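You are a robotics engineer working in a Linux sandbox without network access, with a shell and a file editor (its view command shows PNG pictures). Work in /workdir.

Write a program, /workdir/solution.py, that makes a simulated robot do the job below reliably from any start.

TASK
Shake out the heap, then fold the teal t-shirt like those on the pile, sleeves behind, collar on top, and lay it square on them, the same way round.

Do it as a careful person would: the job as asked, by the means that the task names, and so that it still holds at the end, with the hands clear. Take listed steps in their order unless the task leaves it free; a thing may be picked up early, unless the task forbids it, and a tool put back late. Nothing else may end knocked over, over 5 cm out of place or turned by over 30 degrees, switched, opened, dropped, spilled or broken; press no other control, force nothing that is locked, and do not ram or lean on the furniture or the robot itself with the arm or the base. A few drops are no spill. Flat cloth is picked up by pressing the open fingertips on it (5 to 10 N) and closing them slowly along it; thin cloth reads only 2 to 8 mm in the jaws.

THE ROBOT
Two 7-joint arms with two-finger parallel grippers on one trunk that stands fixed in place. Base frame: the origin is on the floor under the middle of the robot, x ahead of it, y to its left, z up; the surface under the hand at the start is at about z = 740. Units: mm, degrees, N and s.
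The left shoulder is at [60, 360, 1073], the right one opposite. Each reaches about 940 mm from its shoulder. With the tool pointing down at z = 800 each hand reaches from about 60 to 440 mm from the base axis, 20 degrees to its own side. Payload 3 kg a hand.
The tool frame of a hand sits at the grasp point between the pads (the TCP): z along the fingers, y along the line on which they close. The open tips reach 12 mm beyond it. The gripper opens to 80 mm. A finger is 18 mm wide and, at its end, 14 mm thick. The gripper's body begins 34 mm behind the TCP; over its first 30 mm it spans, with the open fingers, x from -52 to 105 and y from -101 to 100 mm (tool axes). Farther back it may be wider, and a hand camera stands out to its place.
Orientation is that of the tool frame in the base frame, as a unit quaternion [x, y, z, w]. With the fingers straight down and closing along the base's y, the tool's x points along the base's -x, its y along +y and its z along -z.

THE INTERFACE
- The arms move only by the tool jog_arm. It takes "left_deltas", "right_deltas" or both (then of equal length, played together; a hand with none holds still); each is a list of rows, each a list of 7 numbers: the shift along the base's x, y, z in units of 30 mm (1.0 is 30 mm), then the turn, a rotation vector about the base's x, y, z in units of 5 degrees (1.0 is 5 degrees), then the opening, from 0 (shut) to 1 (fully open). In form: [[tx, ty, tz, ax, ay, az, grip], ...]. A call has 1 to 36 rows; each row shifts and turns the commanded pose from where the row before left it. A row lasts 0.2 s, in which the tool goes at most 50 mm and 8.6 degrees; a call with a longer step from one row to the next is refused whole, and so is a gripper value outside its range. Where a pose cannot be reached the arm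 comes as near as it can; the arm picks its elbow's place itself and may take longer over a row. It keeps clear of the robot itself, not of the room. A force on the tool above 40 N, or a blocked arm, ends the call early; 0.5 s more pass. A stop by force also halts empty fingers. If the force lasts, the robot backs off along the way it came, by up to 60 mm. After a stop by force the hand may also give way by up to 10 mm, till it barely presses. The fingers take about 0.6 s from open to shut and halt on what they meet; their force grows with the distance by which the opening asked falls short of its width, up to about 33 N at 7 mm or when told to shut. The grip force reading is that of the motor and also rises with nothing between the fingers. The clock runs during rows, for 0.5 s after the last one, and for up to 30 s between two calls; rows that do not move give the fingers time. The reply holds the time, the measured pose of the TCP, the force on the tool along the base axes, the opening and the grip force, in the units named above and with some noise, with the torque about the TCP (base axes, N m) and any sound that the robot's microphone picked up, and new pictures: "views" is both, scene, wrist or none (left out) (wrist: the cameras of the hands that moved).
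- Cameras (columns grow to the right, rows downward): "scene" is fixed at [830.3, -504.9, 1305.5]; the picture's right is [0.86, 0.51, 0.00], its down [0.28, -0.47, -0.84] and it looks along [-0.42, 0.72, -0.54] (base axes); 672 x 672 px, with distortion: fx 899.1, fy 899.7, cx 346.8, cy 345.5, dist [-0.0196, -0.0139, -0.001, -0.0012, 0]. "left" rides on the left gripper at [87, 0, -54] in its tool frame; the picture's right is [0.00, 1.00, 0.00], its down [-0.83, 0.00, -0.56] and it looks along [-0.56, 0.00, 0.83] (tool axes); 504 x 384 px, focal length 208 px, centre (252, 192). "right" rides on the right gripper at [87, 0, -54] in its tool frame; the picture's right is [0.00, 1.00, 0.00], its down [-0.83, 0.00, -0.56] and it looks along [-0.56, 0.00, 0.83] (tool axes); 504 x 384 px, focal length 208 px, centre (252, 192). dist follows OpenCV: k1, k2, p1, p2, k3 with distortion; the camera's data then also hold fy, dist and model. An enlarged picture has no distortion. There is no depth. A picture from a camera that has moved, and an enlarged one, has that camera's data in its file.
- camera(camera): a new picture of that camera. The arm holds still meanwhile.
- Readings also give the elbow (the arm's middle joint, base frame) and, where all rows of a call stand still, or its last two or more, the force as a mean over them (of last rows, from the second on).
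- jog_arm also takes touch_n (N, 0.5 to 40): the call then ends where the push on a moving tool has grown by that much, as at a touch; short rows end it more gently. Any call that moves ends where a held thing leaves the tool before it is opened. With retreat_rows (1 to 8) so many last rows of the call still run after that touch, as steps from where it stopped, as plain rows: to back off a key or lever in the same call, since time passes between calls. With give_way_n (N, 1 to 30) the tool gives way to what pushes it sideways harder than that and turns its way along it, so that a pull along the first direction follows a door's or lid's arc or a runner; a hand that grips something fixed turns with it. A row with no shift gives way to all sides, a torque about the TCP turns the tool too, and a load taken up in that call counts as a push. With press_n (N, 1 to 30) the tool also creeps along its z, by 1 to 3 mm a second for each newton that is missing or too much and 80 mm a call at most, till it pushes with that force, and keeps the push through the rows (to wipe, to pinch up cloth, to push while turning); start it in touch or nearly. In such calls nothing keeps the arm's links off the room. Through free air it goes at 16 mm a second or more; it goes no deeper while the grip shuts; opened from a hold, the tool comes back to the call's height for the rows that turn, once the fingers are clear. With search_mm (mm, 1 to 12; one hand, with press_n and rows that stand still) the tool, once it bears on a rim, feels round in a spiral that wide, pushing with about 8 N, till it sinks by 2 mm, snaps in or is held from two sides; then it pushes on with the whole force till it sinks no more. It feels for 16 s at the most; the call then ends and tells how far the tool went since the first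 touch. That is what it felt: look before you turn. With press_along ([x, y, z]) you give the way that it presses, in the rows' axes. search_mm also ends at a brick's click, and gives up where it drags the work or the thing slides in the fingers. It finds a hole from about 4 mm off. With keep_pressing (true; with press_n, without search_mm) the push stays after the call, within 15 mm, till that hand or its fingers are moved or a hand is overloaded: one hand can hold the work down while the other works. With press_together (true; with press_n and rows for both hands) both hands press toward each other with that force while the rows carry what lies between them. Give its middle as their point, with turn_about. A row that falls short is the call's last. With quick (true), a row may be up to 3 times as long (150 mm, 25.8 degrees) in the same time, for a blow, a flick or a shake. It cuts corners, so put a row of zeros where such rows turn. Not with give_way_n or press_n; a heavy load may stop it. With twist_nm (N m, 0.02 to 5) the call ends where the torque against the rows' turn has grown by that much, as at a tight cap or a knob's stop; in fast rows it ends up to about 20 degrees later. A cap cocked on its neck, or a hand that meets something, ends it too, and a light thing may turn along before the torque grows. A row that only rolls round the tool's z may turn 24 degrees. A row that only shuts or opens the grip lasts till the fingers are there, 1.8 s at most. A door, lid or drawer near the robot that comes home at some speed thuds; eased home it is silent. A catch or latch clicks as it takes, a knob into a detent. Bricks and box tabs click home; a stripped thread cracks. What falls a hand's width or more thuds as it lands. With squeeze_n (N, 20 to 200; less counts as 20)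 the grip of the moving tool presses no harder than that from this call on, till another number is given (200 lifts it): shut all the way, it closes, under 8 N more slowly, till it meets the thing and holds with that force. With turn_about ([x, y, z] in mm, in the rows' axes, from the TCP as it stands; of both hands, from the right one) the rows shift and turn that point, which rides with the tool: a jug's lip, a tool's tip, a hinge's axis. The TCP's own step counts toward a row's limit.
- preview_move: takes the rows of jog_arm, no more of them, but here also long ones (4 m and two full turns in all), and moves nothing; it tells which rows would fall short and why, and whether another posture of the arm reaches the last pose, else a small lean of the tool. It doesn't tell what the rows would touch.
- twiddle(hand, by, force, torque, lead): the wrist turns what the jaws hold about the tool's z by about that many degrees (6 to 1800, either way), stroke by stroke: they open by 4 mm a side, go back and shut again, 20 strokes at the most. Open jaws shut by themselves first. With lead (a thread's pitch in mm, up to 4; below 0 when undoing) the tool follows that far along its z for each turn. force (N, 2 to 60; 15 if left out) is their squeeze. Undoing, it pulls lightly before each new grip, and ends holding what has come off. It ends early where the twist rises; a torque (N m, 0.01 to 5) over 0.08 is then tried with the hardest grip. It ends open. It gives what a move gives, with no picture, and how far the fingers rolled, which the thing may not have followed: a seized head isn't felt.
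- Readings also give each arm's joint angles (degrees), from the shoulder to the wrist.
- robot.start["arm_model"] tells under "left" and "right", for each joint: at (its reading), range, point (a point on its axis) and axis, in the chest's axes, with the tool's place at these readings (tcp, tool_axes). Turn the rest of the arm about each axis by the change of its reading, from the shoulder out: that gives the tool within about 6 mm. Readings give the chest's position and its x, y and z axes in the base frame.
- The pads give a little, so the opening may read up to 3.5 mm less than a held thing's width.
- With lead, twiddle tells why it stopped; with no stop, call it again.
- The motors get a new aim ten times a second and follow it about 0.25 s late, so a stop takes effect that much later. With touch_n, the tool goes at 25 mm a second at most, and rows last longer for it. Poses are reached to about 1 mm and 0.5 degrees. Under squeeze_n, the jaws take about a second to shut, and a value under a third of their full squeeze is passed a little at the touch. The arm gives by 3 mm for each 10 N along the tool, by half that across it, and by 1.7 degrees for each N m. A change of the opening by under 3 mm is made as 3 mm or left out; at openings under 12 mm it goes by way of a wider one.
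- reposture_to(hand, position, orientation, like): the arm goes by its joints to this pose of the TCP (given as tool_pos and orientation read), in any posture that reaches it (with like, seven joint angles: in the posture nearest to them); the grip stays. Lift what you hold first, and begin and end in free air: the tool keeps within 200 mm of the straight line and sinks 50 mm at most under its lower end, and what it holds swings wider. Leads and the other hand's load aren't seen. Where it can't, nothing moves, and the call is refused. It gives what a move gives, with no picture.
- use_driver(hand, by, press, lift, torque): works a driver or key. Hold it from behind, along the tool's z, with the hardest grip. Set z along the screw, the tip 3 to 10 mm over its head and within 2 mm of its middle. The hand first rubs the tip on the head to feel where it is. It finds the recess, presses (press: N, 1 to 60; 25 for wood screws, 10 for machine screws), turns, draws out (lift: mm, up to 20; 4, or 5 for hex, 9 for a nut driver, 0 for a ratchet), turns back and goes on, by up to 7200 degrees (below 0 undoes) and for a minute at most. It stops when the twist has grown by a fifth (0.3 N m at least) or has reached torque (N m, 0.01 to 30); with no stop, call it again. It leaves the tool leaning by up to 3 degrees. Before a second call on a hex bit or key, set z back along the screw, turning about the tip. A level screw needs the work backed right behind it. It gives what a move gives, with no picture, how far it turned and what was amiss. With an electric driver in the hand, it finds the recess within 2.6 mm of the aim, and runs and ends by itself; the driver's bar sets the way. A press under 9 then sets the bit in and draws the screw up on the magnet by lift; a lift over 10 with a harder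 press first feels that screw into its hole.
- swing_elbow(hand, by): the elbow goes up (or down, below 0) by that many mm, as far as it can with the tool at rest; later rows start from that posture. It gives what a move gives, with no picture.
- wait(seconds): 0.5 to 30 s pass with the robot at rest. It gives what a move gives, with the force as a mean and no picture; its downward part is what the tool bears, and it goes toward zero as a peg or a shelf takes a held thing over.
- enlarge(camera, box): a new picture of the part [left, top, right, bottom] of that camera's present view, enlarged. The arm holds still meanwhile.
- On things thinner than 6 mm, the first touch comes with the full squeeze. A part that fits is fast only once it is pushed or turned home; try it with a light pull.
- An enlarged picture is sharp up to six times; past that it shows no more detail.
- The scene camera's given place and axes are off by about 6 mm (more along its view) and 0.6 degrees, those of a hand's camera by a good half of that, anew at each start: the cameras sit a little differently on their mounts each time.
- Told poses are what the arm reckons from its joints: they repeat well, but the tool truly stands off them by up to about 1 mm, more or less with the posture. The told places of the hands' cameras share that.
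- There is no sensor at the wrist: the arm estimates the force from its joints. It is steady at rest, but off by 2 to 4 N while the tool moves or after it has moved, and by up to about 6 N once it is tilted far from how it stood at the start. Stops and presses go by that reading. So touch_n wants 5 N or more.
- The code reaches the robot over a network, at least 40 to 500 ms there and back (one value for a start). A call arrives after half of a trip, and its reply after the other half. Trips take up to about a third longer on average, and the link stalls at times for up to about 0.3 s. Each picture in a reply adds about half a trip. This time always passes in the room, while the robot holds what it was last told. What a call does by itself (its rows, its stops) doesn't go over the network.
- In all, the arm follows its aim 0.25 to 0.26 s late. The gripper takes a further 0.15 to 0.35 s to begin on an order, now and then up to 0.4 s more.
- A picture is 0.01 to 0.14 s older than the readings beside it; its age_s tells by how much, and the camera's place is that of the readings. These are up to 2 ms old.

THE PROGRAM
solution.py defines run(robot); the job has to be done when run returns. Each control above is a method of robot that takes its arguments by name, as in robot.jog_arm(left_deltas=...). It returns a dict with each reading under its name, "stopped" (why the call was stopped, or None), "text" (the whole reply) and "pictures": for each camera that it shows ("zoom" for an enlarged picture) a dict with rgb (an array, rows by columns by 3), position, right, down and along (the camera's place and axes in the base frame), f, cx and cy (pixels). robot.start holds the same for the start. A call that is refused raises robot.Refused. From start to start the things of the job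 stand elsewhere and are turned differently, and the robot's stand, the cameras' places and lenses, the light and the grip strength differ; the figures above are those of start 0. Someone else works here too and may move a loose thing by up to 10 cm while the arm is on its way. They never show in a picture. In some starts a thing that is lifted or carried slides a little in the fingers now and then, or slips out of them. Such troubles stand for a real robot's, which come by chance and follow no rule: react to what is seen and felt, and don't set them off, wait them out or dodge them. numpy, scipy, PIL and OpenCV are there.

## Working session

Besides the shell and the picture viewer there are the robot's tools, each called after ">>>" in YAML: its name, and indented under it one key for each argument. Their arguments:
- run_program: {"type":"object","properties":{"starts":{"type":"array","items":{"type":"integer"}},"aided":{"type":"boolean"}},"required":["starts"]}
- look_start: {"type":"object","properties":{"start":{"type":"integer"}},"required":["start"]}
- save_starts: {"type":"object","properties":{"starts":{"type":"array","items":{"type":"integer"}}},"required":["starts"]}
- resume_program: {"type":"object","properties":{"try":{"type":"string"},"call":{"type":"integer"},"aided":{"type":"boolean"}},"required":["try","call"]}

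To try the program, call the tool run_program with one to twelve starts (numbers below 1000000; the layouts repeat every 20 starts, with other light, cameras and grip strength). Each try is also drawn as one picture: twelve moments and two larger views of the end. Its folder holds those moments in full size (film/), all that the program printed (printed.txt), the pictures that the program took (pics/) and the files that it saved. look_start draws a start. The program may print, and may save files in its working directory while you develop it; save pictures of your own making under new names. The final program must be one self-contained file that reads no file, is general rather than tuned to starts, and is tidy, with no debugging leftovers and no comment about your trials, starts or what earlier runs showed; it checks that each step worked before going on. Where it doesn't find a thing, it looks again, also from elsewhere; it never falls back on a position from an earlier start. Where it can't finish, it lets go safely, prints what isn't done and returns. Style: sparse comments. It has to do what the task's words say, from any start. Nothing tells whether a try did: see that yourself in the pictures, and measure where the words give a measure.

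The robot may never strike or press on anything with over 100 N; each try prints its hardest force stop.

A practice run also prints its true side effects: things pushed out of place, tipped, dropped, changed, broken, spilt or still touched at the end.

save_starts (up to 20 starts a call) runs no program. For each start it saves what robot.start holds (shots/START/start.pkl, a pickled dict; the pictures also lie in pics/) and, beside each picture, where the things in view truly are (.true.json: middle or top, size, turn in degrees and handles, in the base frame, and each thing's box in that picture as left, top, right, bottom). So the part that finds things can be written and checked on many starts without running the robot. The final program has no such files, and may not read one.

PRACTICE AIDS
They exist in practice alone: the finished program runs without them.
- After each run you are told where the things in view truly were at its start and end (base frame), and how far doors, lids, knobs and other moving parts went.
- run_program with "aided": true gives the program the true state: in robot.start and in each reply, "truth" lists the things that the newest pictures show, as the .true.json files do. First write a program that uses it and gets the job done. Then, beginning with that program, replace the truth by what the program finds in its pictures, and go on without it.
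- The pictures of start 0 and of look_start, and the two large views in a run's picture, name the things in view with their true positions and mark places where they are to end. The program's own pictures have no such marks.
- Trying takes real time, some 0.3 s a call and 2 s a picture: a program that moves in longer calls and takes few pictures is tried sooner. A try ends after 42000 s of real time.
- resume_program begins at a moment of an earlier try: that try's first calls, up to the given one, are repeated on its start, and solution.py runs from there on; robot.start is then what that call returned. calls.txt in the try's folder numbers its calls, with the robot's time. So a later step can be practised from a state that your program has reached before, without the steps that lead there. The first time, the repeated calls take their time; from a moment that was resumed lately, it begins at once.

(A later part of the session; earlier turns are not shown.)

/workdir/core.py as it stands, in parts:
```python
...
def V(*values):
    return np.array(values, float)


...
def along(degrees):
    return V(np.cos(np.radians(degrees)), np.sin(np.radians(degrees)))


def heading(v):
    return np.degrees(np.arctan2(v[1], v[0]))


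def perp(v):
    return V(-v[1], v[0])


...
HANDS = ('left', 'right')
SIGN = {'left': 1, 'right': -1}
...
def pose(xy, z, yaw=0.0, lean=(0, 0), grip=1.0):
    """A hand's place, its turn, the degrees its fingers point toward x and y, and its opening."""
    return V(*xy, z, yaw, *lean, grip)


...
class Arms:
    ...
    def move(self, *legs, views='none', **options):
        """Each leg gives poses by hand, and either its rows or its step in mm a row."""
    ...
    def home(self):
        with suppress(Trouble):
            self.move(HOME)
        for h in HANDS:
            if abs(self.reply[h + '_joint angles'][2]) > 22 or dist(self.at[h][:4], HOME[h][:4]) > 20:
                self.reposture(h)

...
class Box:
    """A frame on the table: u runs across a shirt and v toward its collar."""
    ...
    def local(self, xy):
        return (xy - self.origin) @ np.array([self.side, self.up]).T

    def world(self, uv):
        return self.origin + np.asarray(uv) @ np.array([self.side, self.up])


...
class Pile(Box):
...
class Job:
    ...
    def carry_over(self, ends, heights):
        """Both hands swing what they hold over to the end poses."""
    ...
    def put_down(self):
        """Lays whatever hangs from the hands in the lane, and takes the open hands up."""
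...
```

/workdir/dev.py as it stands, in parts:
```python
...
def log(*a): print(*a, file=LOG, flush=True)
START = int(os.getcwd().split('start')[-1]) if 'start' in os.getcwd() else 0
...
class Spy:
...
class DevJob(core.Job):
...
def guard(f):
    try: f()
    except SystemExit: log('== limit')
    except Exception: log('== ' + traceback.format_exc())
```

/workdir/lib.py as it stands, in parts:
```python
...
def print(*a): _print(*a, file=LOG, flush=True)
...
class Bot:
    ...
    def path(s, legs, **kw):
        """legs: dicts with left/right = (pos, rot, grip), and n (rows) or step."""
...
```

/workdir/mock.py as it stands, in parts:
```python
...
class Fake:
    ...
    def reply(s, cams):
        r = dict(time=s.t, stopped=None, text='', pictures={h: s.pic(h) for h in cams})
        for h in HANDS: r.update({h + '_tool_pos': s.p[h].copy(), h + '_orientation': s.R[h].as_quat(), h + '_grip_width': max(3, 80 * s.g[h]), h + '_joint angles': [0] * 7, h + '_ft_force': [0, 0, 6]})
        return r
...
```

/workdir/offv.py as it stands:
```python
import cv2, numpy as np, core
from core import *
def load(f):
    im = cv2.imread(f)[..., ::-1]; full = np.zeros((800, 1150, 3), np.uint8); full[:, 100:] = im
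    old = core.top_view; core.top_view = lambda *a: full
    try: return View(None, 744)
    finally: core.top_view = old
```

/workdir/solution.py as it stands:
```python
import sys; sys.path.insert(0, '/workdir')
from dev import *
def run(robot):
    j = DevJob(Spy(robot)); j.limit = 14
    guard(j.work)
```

View /workdir/pics/m.png

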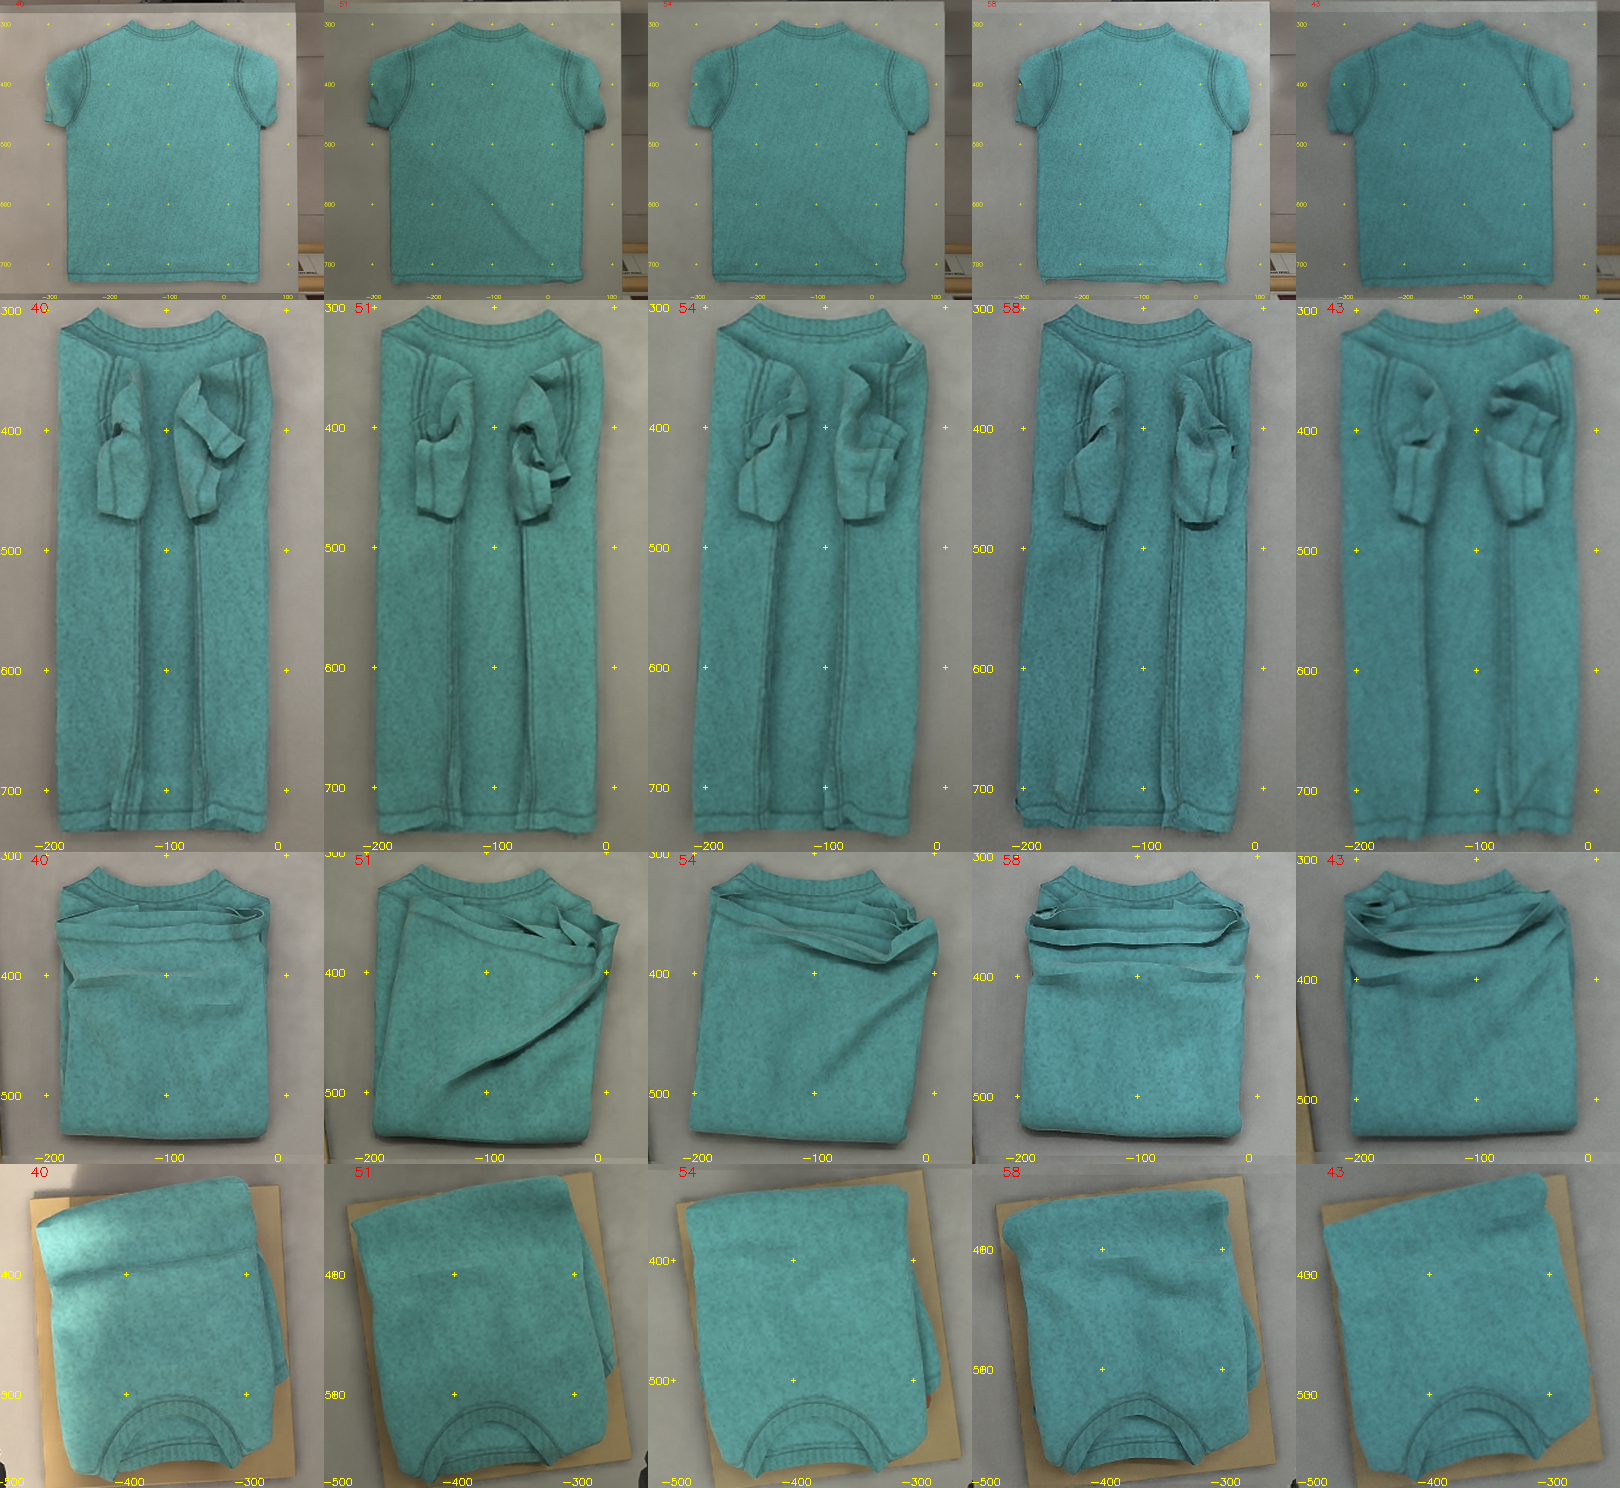

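```bash
cd /workdir && for s in 51 54 58; do echo $s; grep -A1 'fold_length' runs/029_start$s/log.txt | cut -c1-260; done; ls runs/029_start51 runs/029_start51/film; cat kin.py | head -60
```

```text
51
96 fold_length jog_ t=228(3) |680 34 955 F0 w49.6 q28,94 |678 -249 955 F1 w50.0 q21,110
97 fold_length.pinch jog_ t=229(3) |724 -37 880 F2 w49.6 q24,71 |724 -179 881 F1 w50.0 q21,97
98 fold_length.pinch jog_ t=232(32) |726 -38 764 F2 w49.6 q22,67 |724 -180 763 F1 w50.0 q18,94
99 fold_length.pinch jog_ t=234(47) |725 -39 758 F6 w49.6 q22,66 |725 -178 757 F5 w50.0 q18,93
100 fold_length.pinch jog_ t=236(79) |704 -40 759 F6 w4.8 q22,74 |702 -178 757 F8 w6.0 q18,99
101 fold_length.carry_over jog_ t=241(166) |378 -35 780 F2 w4.4 q-20,139 |377 -177 780 F0 w5.6 q-9,146
102 fold_length.let_go jog_ t=244(84) |353 -34 831 F2 w27.6 q-12,145 |352 -176 832 F1 w27.6 q59,146
103 fold_length jog_ t=245(32) |416 49 913 F1 w27.6 q17,154 |401 -242 896 F1 w27.6 q80,140 right hand out of reach, approached as far as the arm can: row 3 (row 3: joint 6, 7 at its end (1 is at the shoulder); short by 27.0 mm and 0.0 degrees)
== TROUBLE the left hand fell short
54
111 fold_length jog_ t=264(3) |681 22 955 F2 w49.7 q15,92 |675 -260 955 F1 w49.9 q23,112
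112 fold_length.pinch jog_ t=266(2) |726 -50 879 F1 w49.7 q14,68 |723 -193 881 F1 w49.9 q21,98
113 fold_length.pinch jog_ t=268(17) |727 -50 765 F3 w49.7 q13,63 |724 -190 763 F1 w49.9 q18,95
114 fold_length.pinch jog_ t=270(52) |727 -51 759 F6 w49.7 q13,62 |723 -189 756 F6 w50.2 q18,94
115 fold_length.pinch jog_ t=272(69) |704 -51 759 F6 w3.9 q13,71 |702 -188 756 F7 w5.7 q18,100
116 fold_length.carry_over jog_ t=277(78) |380 -36 781 F1 w3.6 q-16,142 |374 -178 781 F2 w5.5 q-12,147
117 fold_length.let_go jog_ t=284(84) |356 -35 832 F2 w27.8 q-18,148 |349 -177 832 F0 w28.3 q56,145
118 fold_length jog_ t=286(15) |420 48 915 F2 w27.8 q6,154 |393 -238 892 F1 w28.3 q77,140 right hand out of reach, approached as far as the arm can: row 3 (row 3: joint 6, 7 at its end (1 is at the shoulder); short by 35.0 mm and 1.0 degrees)
== TROUBLE the left hand fell short
58
87 fold_length jog_ t=217(4) |680 26 954 F1 w49.6 q16,93 |672 -256 956 F1 w49.4 q9,112
88 fold_length.pinch jog_ t=218(2) |722 -44 880 F2 w49.6 q14,70 |718 -186 880 F2 w49.4 q10,99
89 fold_length.pinch jog_ t=221(10) |723 -45 764 F3 w49.6 q14,65 |718 -187 764 F3 w49.4 q10,96
90 fold_length.pinch jog_ t=223(52) |724 -47 757 F8 w49.6 q14,63 |719 -185 757 F7 w49.6 q10,95
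91 fold_length.pinch jog_ t=225(72) |702 -48 758 F8 w6.0 q14,73 |697 -183 758 F8 w5.9 q11,102
92 fold_length.carry_over jog_ t=230(193) |383 -29 779 F3 w5.0 q-15,143 |377 -173 779 F2 w3.8 q-12,146
93 fold_length.let_go jog_ t=234(114) |358 -27 815 F2 w28.0 q-18,148 |351 -171 830 F2 w27.9 q-80,162 left hand out of reach, approached as far as the arm can: row 4 (row 4: the arm would meet the other arm; short by 14.0 mm and 0.0 degrees)
== TROUBLE the left hand fell short
runs/029_start51:
calls.txt
film
film.png
log.txt
pics
printed.txt
solution.py
top00.pkl
top00.png
top01.pkl
top01.png
top02.pkl
top02.png
top03.pkl
top03.png
top04.pkl
top04.png
top05.png
top06.png
top07.png
top08.png

runs/029_start51/film:
00_0s.png
01_17s.png
02_39s.png
03_64s.png
04_87s.png
05_109s.png
06_144s.png
07_174s.png
08_214s.png
09_258s.png
10_309s.png
11_348s.png
import numpy as np, pickle
from scipy.spatial.transform import Rotation as Rot
from scipy.optimize import least_squares
S=pickle.load(open('/workdir/shots/0/start.pkl','rb'))
M=S['arm_model']; CH=np.array(S['chest position'])
DOWN = Rot.from_quat([0, 1, 0, 0])
def ori(yaw=0, pitch=0, roll=0):
    return Rot.from_euler('z', yaw, degrees=True) * Rot.from_euler('y', pitch, degrees=True) * Rot.from_euler('x', roll, degrees=True)* DOWN
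def rod(a,t):
    K=np.array([[0,-a[2],a[1]],[a[2],0,-a[0]],[-a[1],a[0],0]])
    return np.eye(3)+np.sin(t)*K+(1-np.cos(t))*K@K
def fk(h,q,full=False):
    m=M[h]; R=np.eye(3); t=np.zeros(3); pts=[]; axs=[]
    for i in range(7):
        a=np.array(m['axis'][i]); a=a/np.linalg.norm(a); p=np.array(m['point'][i])
        pts.append(R@p+t+CH); axs.append(R@a)
        Ri=rod(a,np.radians(q[i]-m['at'][i])); t=t+R@(p-Ri@p); R=R@Ri
    P=R@np.array(m['tcp'])+t+CH; A=R@np.array(m['tool_axes']).T
    return (P,A,np.array(pts),np.array(axs)) if full else (P,A)
def ik(h,p,R,q0=None,it=200,margin=3):
    m=M[h]; rg=np.array(m['range']); q=np.array(m['at'] if q0 is None else q0,float); Rm=R.as_matrix()
    for k in range(it):
        P,A,pts,axs=fk(h,q,True)
        e=np.r_[(p-P)/300,Rot.from_matrix(Rm@A.T).as_rotvec()]
        if np.linalg.norm(e)<1e-3: break
        J=np.vstack([np.cross(axs,P-pts).T/300,axs.T])
        free=np.ones(7)
        for _ in range(2):
            Jf=J*free
            dq=np.degrees(Jf.T@np.linalg.solve(Jf@Jf.T+0.003*np.eye(6),e))
            free=np.where(((q+dq<rg[:,0]+margin)&(q<=rg[:,0]+margin+.01))|((q+dq>rg[:,1]-margin)&(q>=rg[:,1]-margin-.01)),0,free)
        dq*=min(1,8/max(np.abs(dq).max(),1e-9))
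        q=np.clip(q+dq,rg[:,0]+margin,rg[:,1]-margin)
    return q,np.linalg.norm(e[:3])*300,np.degrees(np.linalg.norm(e[3:]))
if __name__=='__main__':
    for h in ['left','right']:
      for z in [750,1000,1300,1400]:
        print(h,z)
        ys=range(-700,301,100)
        print('     '+' '.join(f'{y:5d}' for y in ys))
        for x in range(300,901,100):
            print(f'{x:4d} '+' '.join(('    .' if ik(h,np.array([x,y,z]),ori(),it=60)[1]>2 else '    X') for y in ys))
```

```bash
cd /workdir && cat > half.py <<'E'
import sys, glob, re, pickle
from offv import *
run = sys.argv[1]; R = []
for d in sorted(glob.glob(f'runs/{run}_start*')):
    L = open(d + '/log.txt').read(); k0 = int(re.findall(r'== top(\d+) .*spread', L)[-1])
    o, up, *_ = pickle.load(open(f'{d}/top{k0:02d}.pkl', 'rb')); b = Box(o, up)
    o2, up2, *_ = pickle.load(open(f'{d}/top{k0+1:02d}.pkl', 'rb')); b2 = Box(o2, up2)
    f = b.local(load(f'{d}/top{k0:02d}.png').points); h = b.local(load(f'{d}/top{k0+1:02d}.png').points); s = b.local(load(f'{d}/top{k0+2:02d}.png').points)
    def side(uv, v): n = uv[np.abs(uv[:, 1] - v) < 6, 0]; return n.max(), -n.min()
    def col(s): tips = s[s[:, 1] > s[:, 1].max() - 14, 0]; return (tips.max() + tips.min()) / 2
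    row = [b.local(b2.world((0, 10)))[0], b.local(b2.world((0, 320)))[0], col(f), col(h), col(s), *side(f, 30), *side(f, 220), *side(h, 30), *side(h, 220), side(h, 320)[0], side(s, 320)[0]]; R.append(row)
    print(d[-2:], np.round(row).astype(int))
print(np.mean(R, 0).round(), np.std(R, 0).round())
E
python3 half.py 029; grep -h ' T ' runs/029_start*/log.txt | grep -h 'is_stacked' | cut -c1-220; grep -h 'fold_side' runs/029_start44/log.txt | cut -c1-200
```

```text
40 [  3   6  -4  -1  -4 159 160 159 162  94 155  94 159  95  92]
42 [  0  11  -2   2   1 160 163 164 164  93 159  99 161 104 103]
43 [ -1   4   1   3  -4 160 163 165 164  98 161 109 160 111 105]
44 [  2   2  -3  -1  -3 158 162 163 163  97 159 107 160 109 107]
45 [  1   8  -3   3   3 161 163 165 164 100 158 103 158 108 107]
47 [  1  12   4   7   1 159 160 161 162  96 157 102 158 106 101]
49 [  2   7  -2   3  -2 160 160 164 162  95 157  97 158  98  93]
51 [  2   6   0   2  -2 159 160 162 162  97 157  97 159  98  95]
54 [  3   9   0   3   1 162 160 162 162  88 156  93 158  94  91]
56 [ -1   5  -2   0  -5 160 164 167 162  91 161  98 160 102  98]
57 [  1   8  -2   1  -5 159 164 164 162  94 159 101 158 105 101]
58 [  0   7  -2  -1  -2 156 158 163 162  95 157  96 160  97  96]
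[  1.   7.  -1.   2.  -2. 160. 161. 163. 163.  95. 158. 100. 159. 102.
  99.] [1. 3. 2. 2. 2. 1. 2. 2. 1. 3. 2. 5. 1. 5. 5.]
64 fold_side jog_ t=153(3) |722 40 1015 F1 w40.0 q9,72 |397 86 816 F2 w40.3 q11,125
65 fold_side.pinch jog_ t=155(3) |723 41 880 F3 w40.0 q8,78 |400 86 817 F2 w40.3 q11,125
66 fold_side.pinch jog_ t=157(13) |722 40 761 F1 w40.0 q6,76 |398 86 761 F1 w40.3 q9,123
67 fold_side.pinch jog_ t=159(29) |723 40 754 F8 w39.8 q7,75 |399 87 756 F10 w40.6 q8,122
68 fold_side.pinch jog_ t=161(54) |722 22 754 F8 w2.8 q7,72 |399 73 756 F5 w2.2 q8,125
69 fold_side.carry_over jog_ t=163(65) |718 -64 764 F1 w2.8 q6,56 |394 -50 771 F2 w2.2 q7,144
70 fold_side.let_go jog_ t=165(43) |718 -78 815 F2 w27.7 q7,55 |393 -63 822 F1 w28.3 q11,147
71 fold_side jog_ t=168(2) |718 -78 1015 F1 w27.7 q7,55 |481 -201 870 F2 w40.0 q6,147
75 fold_side jog_ t=179(6) |388 -288 817 F2 w41.7 q9,81 |710 -260 1015 F1 w40.0 q2,97
76 fold_side.pinch jog_ t=181(2) |389 -288 817 F1 w41.7 q10,81 |711 -262 880 F2 w40.0 q1,102
77 fold_side.pinch jog_ t=182(21) |389 -288 760 F2 w41.7 q9,78 |711 -261 760 F2 w40.0 q1,100
78 fold_side.pinch jog_ t=184(50) |390 -289 756 F7 w38.9 q9,78 |712 -261 755 F7 w39.8 q1,99
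79 fold_side.pinch jog_ t=186(56) |391 -276 756 F7 w7.0 q9,82 |713 -243 755 F8 w2.5 q1,98
80 fold_side.carry_over jog_ t=189(77) |394 -143 770 F2 w4.5 q9,113 |715 -155 765 F3 w2.5 q2,92
81 fold_side.let_go jog_ t=195(155) |394 -129 821 F1 w28.3 q11,117 |715 -140 816 F1 w28.6 q2,92
82 fold_side jog_ t=199(21) |480 199 869 F1 w38.4 q8,147 |715 -141 1016 F1 w28.6 q2,88
```

```bash
cd /workdir && python3 - <<'E'
import json,glob
for s in range(20):
    f=glob.glob(f'shots/{s}/pics/*scene*.true.json')
    if not f: continue
    T=json.load(open(f[0])); T=T if isinstance(T,list) else T.get('things',T)
    print(s,[(t['name'][:12],t.get('centre') or t.get('top'),t.get('size'),t.get('yaw'),t.get('top_z')) for t in T if 'shirt' in t['name']])
E
cat runs/025_start0/solution.py 2>/dev/null | head -50; ls runs | tail -60 | tr '\n' ' '
```

```text
0 [('teal t-shirt', [487.0, -159.0, 772.0], None, None, 851.0)]
1 [('teal t-shirt', [487.0, -159.0, 772.0], None, None, 851.0)]
2 [('teal t-shirt', [493.0, -141.0, 772.0], None, None, 851.0), ('folded orang', [464.0, -533.0, 779.0], [189.0, 229.0, 21.0], -104.0, None), ('folded yello', [471.0, -528.0, 758.0], [189.0, 229.0, 21.0], -107.0, None)]
3 [('teal t-shirt', [493.0, -141.0, 772.0], None, None, 851.0), ('folded orang', [427.0, -494.0, 779.0], [189.0, 229.0, 21.0], -93.0, None), ('folded yello', [433.0, -488.0, 758.0], [189.0, 229.0, 21.0], -95.0, None)]
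4 [('teal t-shirt', [487.0, -159.0, 772.0], None, None, 851.0), ('folded orang', [446.0, -605.0, 779.0], [189.0, 229.0, 21.0], -105.0, None), ('folded yello', [453.0, -601.0, 758.0], [189.0, 229.0, 21.0], -108.0, None)]
5 [('teal t-shirt', [493.0, -141.0, 772.0], None, None, 851.0), ('folded orang', [468.0, -445.0, 779.0], [189.0, 229.0, 21.0], -95.0, None), ('folded yello', [474.0, -440.0, 758.0], [189.0, 229.0, 21.0], -97.0, None)]
6 [('teal t-shirt', [493.0, -141.0, 772.0], None, None, 851.0)]
7 [('teal t-shirt', [487.0, -159.0, 772.0], None, None, 851.0), ('folded orang', [463.0, -486.0, 779.0], [189.0, 229.0, 21.0], -113.0, None), ('folded yello', [471.0, -482.0, 758.0], [189.0, 229.0, 21.0], -116.0, None)]
8 [('teal t-shirt', [493.0, -141.0, 772.0], None, None, 851.0)]
9 [('teal t-shirt', [493.0, -141.0, 772.0], None, None, 851.0), ('folded orang', [467.0, -484.0, 779.0], [189.0, 229.0, 21.0], -101.0, None), ('folded yello', [473.0, -479.0, 758.0], [189.0, 229.0, 21.0], -104.0, None)]
10 [('teal t-shirt', [493.0, -141.0, 772.0], None, None, 851.0)]
11 [('teal t-shirt', [493.0, -141.0, 772.0], None, None, 851.0), ('folded orang', [454.0, -549.0, 779.0], [189.0, 229.0, 21.0], -67.0, None), ('folded yello', [457.0, -541.0, 758.0], [189.0, 229.0, 21.0], -70.0, None)]
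12 [('teal t-shirt', [493.0, -141.0, 772.0], None, None, 851.0), ('folded orang', [434.0, -533.0, 779.0], [189.0, 229.0, 21.0], -88.0, None), ('folded yello', [439.0, -527.0, 758.0], [189.0, 229.0, 21.0], -90.0, None)]
13 [('teal t-shirt', [487.0, -159.0, 772.0], None, None, 851.0), ('folded orang', [487.0, -576.0, 779.0], [189.0, 229.0, 21.0], -89.0, None), ('folded yello', [492.0, -570.0, 758.0], [189.0, 229.0, 21.0], -91.0, None)]
14 [('teal t-shirt', [493.0, -141.0, 772.0], None, None, 851.0)]
15 [('teal t-shirt', [487.0, -159.0, 772.0], None, None, 851.0), ('folded orang', [485.0, -522.0, 779.0], [189.0, 229.0, 21.0], -105.0, None), ('folded yello', [492.0, -517.0, 758.0], [189.0, 229.0, 21.0], -108.0, None)]
16 [('teal t-shirt', [493.0, -141.0, 772.0], None, None, 851.0), ('folded orang', [454.0, -467.0, 779.0], [189.0, 229.0, 21.0], -91.0, None), ('folded yello', [460.0, -461.0, 758.0], [189.0, 229.0, 21.0], -94.0, None)]
17 [('teal t-shirt', [493.0, -141.0, 772.0], None, None, 851.0)]
18 [('teal t-shirt', [487.0, -159.0, 772.0], None, None, 851.0), ('folded orang', [483.0, -612.0, 779.0], [189.0, 229.0, 21.0], -112.0, None), ('folded yello', [491.0, -608.0, 758.0], [189.0, 229.0, 21.0], -115.0, None)]
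19 [('teal t-shirt', [493.0, -141.0, 772.0], None, None, 851.0)]
import sys; sys.path.insert(0, '/workdir')
from dev import *
def run(robot):
    j = DevJob(Spy(robot)); a = j.arms
    sl = {0: (14, 3), 4: (14, -4), 6: (14, -10), 8: (20, -4), 10: (20, -10), 17: (10, -10), 18: (24, 0), 19: (8, -16)}[START]
    def go(px, py, d):
        pile = Pile(Box(V(px, py), along(d)), 189, 229, 789); slant = dict(zip(HANDS, sl))
        def both(middle, z, up, lean, half=72, grip=0.5, step=25):
            across = perp(up) * np.sign(up[0])
            return dict({h: pose(middle + half * SIGN[h] * across, z, heading(across) - 90 - 90 * SIGN[h],
                                 lean * up - slant[h] * across, grip) for h in HANDS}, step=step)
        def over(v, height, lean, step):
            return both(pile.world((0, v - pile.length / 2)), pile.top + height, pile.up, lean, step=step)
        a.home(); q = []
        def mv(*l):
            r = a.move(*l); q.append('%.0f/%.0f' % (r['left_joint angles'][2], r['right_joint angles'][2]) + ('!' if 'out of reach' in r['text'] else ''))
        try:
            mv(both(V(520, -112), 980, -X, 12, 130, step=45))
            mv(both(V(520, -112), 860, -X, 12, 70)); mv(both(V(420, -112), 940, -X, 0), both(V(420, -112), 1040, -X, 0))
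            mv(over(279, 255, 15, 30)); mv(over(279, 185, 15, 25), over(189, 165, 15, 18)); mv(over(85, 95, 8, 18), over(28, 34, 0, 14))
            mv(over(2, 42, 0, 10), over(2, 144, 0, 45))
            log('==', sl, (px, py, d), 'ok', *q)
        except Trouble as t:
            log('==', sl, (px, py, d), t, *q); j.put_down()
    def f():
        for p in ((459, -377, 11), (445, -380, 16), (475, -385, 5), (470, -360, 2)): go(*p)
    guard(f)
016_start6 017_start6 018_start6 019_start0 019_start1 019_start10 019_start11 019_start2 019_start3 019_start4 019_start5 019_start6 019_start7 019_start8 019_start9 020_start6 021_start20 021_start21 021_start22 021_start23 021_start24 021_start25 021_start27 021_start29 021_start32 021_start34 021_start36 021_start37 022_start8 023_start0 023_start10 023_start14 023_start17 023_start18 023_start19 023_start4 024_start6 025_start0 025_start10 025_start17 025_start18 025_start19 025_start4 025_start6 025_start8 026_start6 027_start6 028_start6 029_start40 029_start42 029_start43 029_start44 029_start45 029_start47 029_start49 029_start51 029_start54 029_start56 029_start57 029_start58 
```

```bash
cd /workdir && cat > solution.py <<'E'
import sys; sys.path.insert(0, '/workdir')
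from dev import *
def run(robot):
    j = DevJob(Spy(robot)); a = j.arms
    j.pile = Pile(Box(V(460, -560), along(0)), 189, 229, 789)
    lean, slant, back = {0: (15, 12, -10), 4: (15, 18, -10), 6: (8, 18, -12), 8: (8, 12, -12), 10: (0, 18, -15), 17: (15, 24, -10), 18: (8, 24, -12), 19: (15, 18, -20)}[START]
    def go(x0, y0, d):
        up = along(d); across = perp(up) * np.sign(up[0]); q = []
        def both(xy, z, lean, slant, half=71, grip=0.3, step=30):
            return dict({h: pose(xy + half * SIGN[h] * across, z, heading(across) - 90 - 90 * SIGN[h], -lean * up - slant * SIGN[h] * across, grip) for h in HANDS}, step=step)
        def mv(*l):
            t = a.reply['time']; r = a.move(*l); q.append('%.0f/%.0f(%.1f)' % (r['left_joint angles'][2], r['right_joint angles'][2], r['time'] - t) + ('!' if 'out of reach' in r['text'] else ''))
        a.home(); c = V(x0, y0)
        try:
            mv(both(c - 380 * up, 955, 0, 12, 141, step=45)); mv(both(c - 420 * up, 765, 0, 12))
            t = a.reply['time']; e = both(c - 75 * up, 784, lean, slant); j.carry_over({h: e[h] for h in HANDS}, {h: 150 for h in HANDS}); r = a.reply
            q.append('%.0f/%.0f(%.1f)' % (r['left_joint angles'][2], r['right_joint angles'][2], r['time'] - t))
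            mv(both(c - 45 * up, 790, back, slant, step=14)); mv(both(c - 45 * up, 890, back, slant, step=45))
            mv(both(c - 150 * up, 980, 0, 12, 170, step=45))
            log('==', (lean, slant, back), (x0, y0, d), 'ok', *q)
        except Trouble as t:
            log('==', (lean, slant, back), (x0, y0, d), t, *q); j.put_down()
    def f():
        for p in ((303, -106, 180), (295, -100, 177), (290, -125, 184)): go(*p)
    guard(f)
E
```

```text
(no output)
```

>>> run_program:
  starts: [0,4,6,8,10,17,18,19]
  aided: true

```text
start 0: the program ran to its end; ended at 63 s after 23 calls; force stops 0; side effects: none; picture: runs/030_start0/film.png
truly, at the start (base frame, mm): teal t-shirt middle [487.0, -159.0, 772.0], its own corners (two of the hem, then the upper outer ends) [[566.0, -155.0, 741.0], [494.0, -163.0, 741.0], [438.0, -61.0, 741.0], [542.0, -236.0, 741.0]], the middle of its top edge [403.0, -137.0, 745.0], 20% lying open
truly, at the end (base frame, mm): teal t-shirt middle [486.0, -160.0, 770.0], its own corners (two of the hem, then the upper outer ends) [[566.0, -155.0, 741.0], [494.0, -163.0, 741.0], [438.0, -61.0, 741.0], [542.0, -236.0, 741.0]], the middle of its top edge [403.0, -136.0, 745.0], 20% lying open

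start 4: the program ran to its end; ended at 73 s after 25 calls; force stops 0; side effects: none; picture: runs/030_start4/film.png
truly, at the start (base frame, mm): teal t-shirt middle [487.0, -159.0, 772.0], its own corners (two of the hem, then the upper outer ends) [[566.0, -154.0, 741.0], [494.0, -163.0, 741.0], [438.0, -61.0, 741.0], [542.0, -236.0, 741.0]], the middle of its top edge [403.0, -137.0, 745.0], 20% lying open; folded orange t-shirt middle [446.0, -605.0, 779.0], turned -105.0 degrees; folded yellow t-shirt middle [453.0, -601.0, 758.0], turned -108.0 degrees
truly, at the end (base frame, mm): teal t-shirt middle [486.0, -159.0, 771.0], its own corners (two of the hem, then the upper outer ends) [[566.0, -154.0, 741.0], [494.0, -163.0, 741.0], [438.0, -61.0, 741.0], [542.0, -236.0, 741.0]], the middle of its top edge [403.0, -136.0, 745.0], 20% lying open

start 6: the program ran to its end; ended at 63 s after 25 calls; force stops 0; side effects: none; picture: runs/030_start6/film.png
truly, at the start (base frame, mm): teal t-shirt middle [493.0, -141.0, 772.0], its own corners (two of the hem, then the upper outer ends) [[414.0, -145.0, 741.0], [486.0, -137.0, 741.0], [542.0, -239.0, 741.0], [438.0, -64.0, 741.0]], the middle of its top edge [577.0, -163.0, 745.0], 20% lying open
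truly, at the end (base frame, mm): teal t-shirt middle [493.0, -141.0, 772.0], its own corners (two of the hem, then the upper outer ends) [[414.0, -145.0, 741.0], [486.0, -137.0, 741.0], [542.0, -239.0, 741.0], [438.0, -64.0, 741.0]], the middle of its top edge [577.0, -163.0, 745.0], 20% lying open

start 8: the program ran to its end; ended at 59 s after 24 calls; force stops 0; side effects: none; picture: runs/030_start8/film.png
truly, at the start (base frame, mm): teal t-shirt middle [493.0, -141.0, 772.0], its own corners (two of the hem, then the upper outer ends) [[414.0, -145.0, 741.0], [486.0, -137.0, 741.0], [542.0, -239.0, 741.0], [438.0, -64.0, 741.0]], the middle of its top edge [577.0, -163.0, 745.0], 20% lying open
truly, at the end (base frame, mm): teal t-shirt middle [493.0, -141.0, 772.0], its own corners (two of the hem, then the upper outer ends) [[414.0, -145.0, 741.0], [486.0, -137.0, 741.0], [542.0, -239.0, 741.0], [438.0, -64.0, 741.0]], the middle of its top edge [577.0, -163.0, 745.0], 20% lying open; beige laundry board middle [451.0, -598.0, 744.0], turned -85.0 degrees

start 10: the program ran to its end; ended at 63 s after 25 calls; force stops 0; side effects: none; picture: runs/030_start10/film.png
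truly, at the start (base frame, mm): teal t-shirt middle [493.0, -141.0, 772.0], its own corners (two of the hem, then the upper outer ends) [[414.0, -145.0, 741.0], [486.0, -137.0, 741.0], [542.0, -239.0, 741.0], [438.0, -64.0, 741.0]], the middle of its top edge [577.0, -163.0, 745.0], 20% lying open
truly, at the end (base frame, mm): teal t-shirt middle [493.0, -141.0, 772.0], its own corners (two of the hem, then the upper outer ends) [[414.0, -145.0, 741.0], [486.0, -137.0, 741.0], [542.0, -239.0, 741.0], [438.0, -64.0, 741.0]], the middle of its top edge [577.0, -163.0, 745.0], 20% lying open

start 17: the program ran to its end; ended at 68 s after 25 calls; force stops 0; side effects: none; picture: runs/030_start17/film.png
truly, at the start (base frame, mm): teal t-shirt middle [493.0, -141.0, 772.0], its own corners (two of the hem, then the upper outer ends) [[414.0, -145.0, 741.0], [486.0, -137.0, 741.0], [542.0, -239.0, 741.0], [438.0, -64.0, 741.0]], the middle of its top edge [577.0, -163.0, 745.0], 20% lying open
truly, at the end (base frame, mm): teal t-shirt middle [493.0, -141.0, 772.0], its own corners (two of the hem, then the upper outer ends) [[414.0, -145.0, 741.0], [486.0, -137.0, 741.0], [542.0, -239.0, 741.0], [438.0, -64.0, 741.0]], the middle of its top edge [577.0, -163.0, 745.0], 20% lying open

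start 18: the program ran to its end; ended at 66 s after 25 calls; force stops 0; side effects: none; picture: runs/030_start18/film.png
truly, at the start (base frame, mm): teal t-shirt middle [487.0, -159.0, 772.0], its own corners (two of the hem, then the upper outer ends) [[566.0, -154.0, 741.0], [494.0, -163.0, 741.0], [438.0, -61.0, 741.0], [542.0, -236.0, 741.0]], the middle of its top edge [403.0, -137.0, 745.0], 20% lying open; folded orange t-shirt middle [483.0, -612.0, 779.0], turned -112.0 degrees; folded yellow t-shirt middle [491.0, -608.0, 758.0], turned -115.0 degrees; beige laundry board middle [490.0, -610.0, 744.0], turned -113.0 degrees
truly, at the end (base frame, mm): teal t-shirt middle [486.0, -160.0, 770.0], its own corners (two of the hem, then the upper outer ends) [[566.0, -154.0, 741.0], [494.0, -163.0, 741.0], [438.0, -61.0, 741.0], [542.0, -236.0, 741.0]], the middle of its top edge [403.0, -136.0, 745.0], 20% lying open

start 19: the program ran to its end; ended at 68 s after 24 calls; force stops 0; side effects: none; picture: runs/030_start19/film.png
truly, at the start (base frame, mm): teal t-shirt middle [493.0, -141.0, 772.0], its own corners (two of the hem, then the upper outer ends) [[414.0, -145.0, 741.0], [486.0, -137.0, 741.0], [542.0, -239.0, 741.0], [438.0, -64.0, 741.0]], the middle of its top edge [577.0, -163.0, 745.0], 20% lying open
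truly, at the end (base frame, mm): teal t-shirt middle [493.0, -141.0, 772.0], its own corners (two of the hem, then the upper outer ends) [[414.0, -145.0, 741.0], [486.0, -137.0, 741.0], [542.0, -239.0, 741.0], [438.0, -64.0, 741.0]], the middle of its top edge [577.0, -163.0, 745.0], 20% lying open; folded orange t-shirt middle [466.0, -568.0, 779.0], turned -91.0 degrees; folded yellow t-shirt middle [472.0, -562.0, 758.0], turned -94.0 degrees; beige laundry board middle [471.0, -563.0, 744.0], turned -93.0 degrees
```

```bash
cd /workdir && grep -h '^==' runs/030_start*/log.txt; cat runs/030_start6/log.txt | cut -c1-220 | head -12; grep -c board runs/029_start*/printed.txt | head -3
```

```text
== (15, 12, -10) (303, -106, 180) ok 15/13(3.8) 13/12(2.8) -19/-9(5.6) 40/17(1.8) 64/15(1.9) 70/5(1.7)
== (15, 12, -10) (295, -100, 177) ok 17/21(3.1) 12/16(2.7) -16/-15(5.0) 42/9(1.6) 66/7(1.3) 68/-3(1.6)
== (15, 12, -10) (290, -125, 184) ok 14/16(3.4) 12/14(2.0) -23/-2(5.1) 40/18(1.8) 66/16(1.2) 111/6(1.5)
== (0, 18, -15) (303, -106, 180) ok 16/14(3.5) 14/13(2.1) 26/34(4.9) 40/24(1.4) 51/23(2.1) 45/16(2.2)
== (0, 18, -15) (295, -100, 177) ok 16/8(3.1) 14/7(2.9) 28/23(4.9) 37/17(1.2) 45/15(1.3) 37/9(1.7)
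== (0, 18, -15) (290, -125, 184) ok 15/9(4.1) 11/8(2.1) 24/24(5.5) 40/16(1.4) 52/14(1.3) 46/8(1.7)
== (15, 24, -10) (303, -106, 180) ok 16/11(3.8) 13/10(2.7) 25/19(4.6) 47/30(1.4) 72/28(1.3) 111/23(1.6)
== (15, 24, -10) (295, -100, 177) ok 17/7(3.3) 12/6(2.1) 30/8(4.7) 47/20(1.7) 72/18(2.0) 72/15(2.1)
== (15, 24, -10) (290, -125, 184) ok 15/9(3.2) 11/9(2.3) 10/16(4.6) 44/22(1.4) 73/20(1.9) 111/18(2.2)
== (8, 24, -12) (303, -106, 180) ok 15/14(3.8) 13/13(2.8) 34/28(4.8) 47/30(2.1) 66/29(1.4) 62/24(1.6)
== (8, 24, -12) (295, -100, 177) ok 16/7(3.8) 13/7(2.8) 38/18(5.5) 46/22(1.4) 61/20(2.0) 54/16(2.4)
== (8, 24, -12) (290, -125, 184) ok 14/9(3.3) 12/8(2.2) 29/21(4.6) 47/19(1.3) 71/17(1.2) 69/13(1.8)
== (15, 18, -20) (303, -106, 180) ok 16/17(3.3) 13/14(2.1) -4/8(4.8) 51/24(2.5) 72/23(2.2) 106/16(1.6)
== (15, 18, -20) (295, -100, 177) ok 16/7(3.1) 14/7(2.8) 3/-4(5.0) 50/12(1.8) 70/10(1.2) 107/5(1.6)
== (15, 18, -20) (290, -125, 184) ok 16/26(4.0) 11/20(2.7) -18/17(4.8) 53/27(1.9) 74/27(1.2) 106/19(1.6)
== (15, 18, -10) (303, -106, 180) ok 16/17(3.9) 13/15(2.9) -4/8(4.8) 45/21(1.8) 71/18(1.3) 105/11(2.3)
== (15, 18, -10) (295, -100, 177) ok 15/7(3.6) 13/6(2.1) 2/-6(5.0) 43/12(1.7) 71/14(2.1) 107/8(2.4)
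== (15, 18, -10) (290, -125, 184) ok 15/8(4.1) 11/9(2.1) -16/5(5.7) 43/13(2.3) 72/11(2.0) 107/7(2.3)
== (8, 18, -12) (303, -106, 180) ok 15/14(3.7) 12/13(2.8) 16/24(5.2) 42/27(1.5) 61/25(1.1) 58/18(1.5)
== (8, 18, -12) (295, -100, 177) ok 16/7(3.4) 13/6(1.9) 20/14(4.6) 41/22(1.2) 58/20(1.9) 52/13(2.1)
== (8, 18, -12) (290, -125, 184) ok 14/9(3.1) 12/8(2.0) 9/19(4.6) 42/13(1.3) 67/11(1.2) 67/5(1.6)
== (8, 12, -12) (303, -106, 180) ok 14/14(3.0) 12/13(2.1) 4/24(4.9) 36/17(1.7) 52/15(2.0) 47/5(1.6)
== (8, 12, -12) (295, -100, 177) ok 16/20(3.0) 14/16(2.0) 6/15(4.9) 37/20(1.4) 52/18(1.5) 47/8(1.5)
== (8, 12, -12) (290, -125, 184) ok 14/9(3.1) 12/9(2.2) -0/19(4.7) 38/12(1.5) 58/10(1.2) 57/0(1.7)
1 home jog_ t=2(2) |561 299 1080 F2 w80.1 q0,126 |581 -102 1158 F1 w80.1 q10,80
2  jog_ t=6(3) |683 35 954 F1 w23.9 q15,94 |683 -245 956 F1 w23.9 q14,109
3  jog_ t=9(3) |722 -36 764 F1 w23.9 q12,68 |723 -177 765 F2 w23.9 q13,94
4 carry_over jog_ t=14(5) |378 -35 785 F1 w23.9 q16,144 |378 -178 784 F2 w23.9 q24,149
5  jog_ t=15(12) |348 -34 789 F1 w23.9 q42,142 |349 -176 790 F1 w23.9 q27,159
6  jog_ t=16(1) |348 -35 890 F0 w23.9 q61,143 |348 -178 890 F2 w23.9 q25,162
7  jog_ t=18(1) |452 64 980 F2 w23.9 q58,140 |454 -276 981 F1 w23.9 q18,153
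== (8, 18, -12) (303, -106, 180) ok 15/14(3.7) 12/13(2.8) 16/24(5.2) 42/27(1.5) 61/25(1.1) 58/18(1.5)
8 home jog_ t=21(3) |560 300 1080 F3 w80.1 q56,126 |581 -100 1157 F2 w80.1 q32,80
9 home.reposture repo t=23(3) |560 300 1080 F0 w80.1 q0,126 |581 -100 1157 F1 w80.1 q32,80
10 home.reposture repo t=25(1) |560 300 1080 F2 w80.1 q0,126 |581 -100 1158 F2 w80.1 q4,79
11  jog_ t=28(3) |681 20 956 F2 w23.9 q16,92 |666 -261 955 F1 w23.9 q7,113
runs/029_start40/printed.txt:0
runs/029_start42/printed.txt:0
runs/029_start43/printed.txt:0
```

```bash
cd /workdir && for s in 43 56 51 47 44; do echo $s; grep 'slide_pile' runs/029_start$s/log.txt | tail -5 | cut -c1-200; done; tail -8 runs/029_start56/calls.txt | cut -c1-900
```

```text
43
114 slide_pile jog_ t=294(12) |560 300 1080 F1 w80.0 q-4,126 |466 -498 760 F6 w80.0 q-15,130
115 slide_pile jog_ t=296(3) |560 300 1080 F2 w80.0 q-4,126 |470 -521 966 F2 w80.0 q-21,130
149 return_pile.slide_pile jog_ t=356(3) |560 300 1079 F2 w80.0 q7,126 |414 -218 759 F2 w77.5 q24,141
150 return_pile.slide_pile jog_ t=363(50) |560 300 1079 F1 w80.0 q7,126 |436 -365 760 F5 w79.8 q12,145
151 return_pile.slide_pile jog_ t=365(7) |561 299 1079 F1 w80.0 q7,126 |437 -340 967 F3 w80.0 q19,150
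56
118 slide_pile jog_ t=298(13) |560 300 1080 F2 w43.4 q-0,126 |482 -497 760 F5 w79.8 q-16,127
119 slide_pile jog_ t=300(3) |561 299 1080 F2 w43.4 q-0,126 |486 -520 966 F4 w79.8 q-22,127
152 return_pile.slide_pile jog_ t=365(4) |560 300 1080 F2 w79.5 q8,126 |434 -216 759 F5 w77.6 q20,139
153 return_pile.slide_pile jog_ t=371(26) |560 300 1080 F2 w79.5 q8,126 |456 -340 759 F6 w79.8 q11,142
154 return_pile.slide_pile jog_ t=373(6) |560 300 1080 F1 w79.5 q8,126 |456 -316 967 F5 w80.0 q18,146
51
115 slide_pile jog_ t=277(13) |560 300 1080 F1 w43.6 q2,126 |461 -496 759 F4 w79.6 q-16,131
116 slide_pile jog_ t=278(2) |560 300 1080 F2 w43.6 q2,126 |464 -521 966 F1 w79.6 q-24,131
149 return_pile.slide_pile jog_ t=332(3) |561 301 1080 F2 w79.6 q11,126 |413 -217 759 F1 w77.6 q21,142
150 return_pile.slide_pile jog_ t=341(78) |561 300 1080 F1 w79.6 q11,126 |414 -436 761 F3 w80.0 q1,154
151 return_pile.slide_pile jog_ t=344(8) |561 301 1080 F1 w79.6 q11,126 |405 -414 967 F1 w80.0 q1,166
47
213 slide_pile jog_ t=571(12) |560 300 1080 F1 w80.0 q-2,126 |482 -499 760 F7 w79.7 q-4,128
214 slide_pile jog_ t=573(1) |560 300 1079 F1 w80.0 q-2,126 |484 -521 967 F2 w80.0 q-9,127
250 return_pile.slide_pile jog_ t=641(5) |560 300 1080 F2 w80.0 q2,126 |434 -217 758 F2 w77.8 q7,139
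251 return_pile.slide_pile jog_ t=648(32) |560 300 1080 F1 w80.0 q2,126 |481 -360 760 F5 w79.7 q-2,136
252 return_pile.slide_pile jog_ t=650(7) |560 300 1080 F1 w80.0 q2,126 |486 -335 968 F1 w80.0 q4,138
44
105 slide_pile jog_ t=265(15) |560 300 1080 F1 w43.1 q3,126 |482 -497 759 F6 w79.8 q-16,127
106 slide_pile jog_ t=267(2) |560 300 1080 F1 w43.1 q3,126 |486 -521 966 F2 w80.1 q-22,127
138 return_pile.slide_pile jog_ t=319(3) |559 300 1079 F1 w80.1 q11,126 |422 -218 758 F0 w80.1 q21,141
139 return_pile.slide_pile jog_ t=331(108) |559 300 1079 F1 w80.1 q11,126 |478 -482 761 F3 w79.8 q2,137
140 return_pile.slide_pile jog_ t=332(6) |560 300 1079 F1 w80.1 q11,126 |483 -458 968 F2 w80.1 q8,142
149 357.4 s jog_arm
150 357.7 s camera
151 358.3 s enlarge
152 364.9 s jog_arm
153 370.8 s jog_arm
154 372.9 s jog_arm
155 376.5 s jog_arm
156 376.9 s camera
```

```bash
cd /workdir && cat runs/023_start0/solution.py; grep -h '^==' runs/023_start*/log.txt | cut -c1-140; cat troute.py
```

```text
import sys; sys.path.insert(0, '/workdir')
from dev import *
def run(robot):
    j = DevJob(Spy(robot)); a = j.arms
    def pushes():
        a.move({'left': HOME['left']})
        j.find_pile()
        if j.pile.left_edge() < -440:
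            j.slide_pile(V(465, -420), 8)
            j.return_pile()
    if robot.start['time'] > 1:
        j.limit = 7; guard(j.work)
    else:
        guard(pushes)
== pile 462.2 -566.2 dir 17.4 size 187.9 227.7 top 790.6 ([461.0, -568.0, 779.0], 16.0)
== slid to 445 -425 dir 12 (aim 465 -420 8) [([444.0, -426.0, 779.0], 11.0)]
== slid to 470 -564 dir 19 (aim 462 -566 17) [([469.0, -565.0, 779.0], 18.0)]
== pile 433.4 -572.9 dir -1.3 size 186.7 227.1 top 787.0 ([436.0, -574.0, 779.0], -2.0)
== slid to 444 -428 dir 10 (aim 465 -420 8) [([446.0, -429.0, 779.0], 9.0)]
== slid to 441 -573 dir 2 (aim 433 -573 -1) [([445.0, -574.0, 779.0], 1.0)]
== pile 459.4 -550.4 dir 23.8 size 187.9 227.4 top 787.7 ([470.0, -547.0, 779.0], 23.0)
== pile 464.3 -610.7 dir 2.0 size 188.7 229.3 top 787.1 ([468.0, -611.0, 779.0], 1.0)
== slid to 444 -425 dir 16 (aim 465 -420 8) [([449.0, -426.0, 779.0], 15.0)]
== slid to 480 -615 dir 11 (aim 464 -611 2) [([486.0, -614.0, 779.0], 10.0)]
== pile 476.6 -610.2 dir -21.0 size 187.4 227.4 top 785.1 ([483.0, -612.0, 779.0], -22.0)
== slid to 464 -425 dir 9 (aim 465 -420 8) [([470.0, -425.0, 779.0], 8.0)]
== slid to 473 -614 dir -18 (aim 477 -610 -21) [([480.0, -615.0, 779.0], -19.0)]
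== pile 460.7 -565.2 dir -0.7 size 185.6 227.6 top 781.6 ([466.0, -568.0, 779.0], -1.0)
== slid to 458 -424 dir 10 (aim 465 -420 8) [([463.0, -425.0, 779.0], 10.0)]
== slid to 469 -570 dir 5 (aim 461 -565 -1) [([475.0, -572.0, 779.0], 4.0)]
== pile 450.0 -602.2 dir -14.5 size 186.5 226.9 top 797.2 ([446.0, -605.0, 779.0], -15.0)
== slid to 452 -425 dir 12 (aim 465 -420 8) [([449.0, -427.0, 779.0], 11.0)]
== slid to 454 -607 dir -10 (aim 450 -602 -15) [([450.0, -609.0, 779.0], -11.0)]
import pickle, numpy as np
from core import *
P = pickle.load(open('piles.pkl', 'rb'))
for k in sorted(P):
    c, d = P[k]; p = Pile(Box(V(*c[:2]), along(d)), 189, 229, 789); out = f'{k:2d} {c[:2]} {d:4.0f} le {p.left_edge():.0f}'; mins = []
    def go(t, d):
        global out
        r = p.route(t, d); p.place(r[-1]); out += ' -> %.0f %.0f %.0f' % (*p.origin, heading(p.up))
        mins.append(min(b.world((u, -140))[0] for b in r for u in (120, -120)))
    if p.left_edge() > -440: go(V(470, p.origin[1] - 455 - p.left_edge()), heading(p.up)); out += ' (le %.0f)' % p.left_edge()
    go(STACKING_PLACE, 8)
    far = pose(p.world((-72, 165)), 789 + 255, heading(p.up) - 90, 15 * p.up - 14 * perp(p.up)); near = pose(p.world((72, -112)), 831, heading(p.up) + 90, -3 * perp(p.up))
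    out += ' leans %s %s board y %.0f' % (eased('left', far)[4:6].round(), eased('right', near)[4:6].round(), max(p.world((-120, v))[1] for v in (-140, 70)))
    go(p.home.origin, heading(p.home.up))
    print(out, 'err %.0f %.0f' % (dist(p.origin, p.home.origin), heading(p.up) - d), 'minx %.0f' % min(mins))
```

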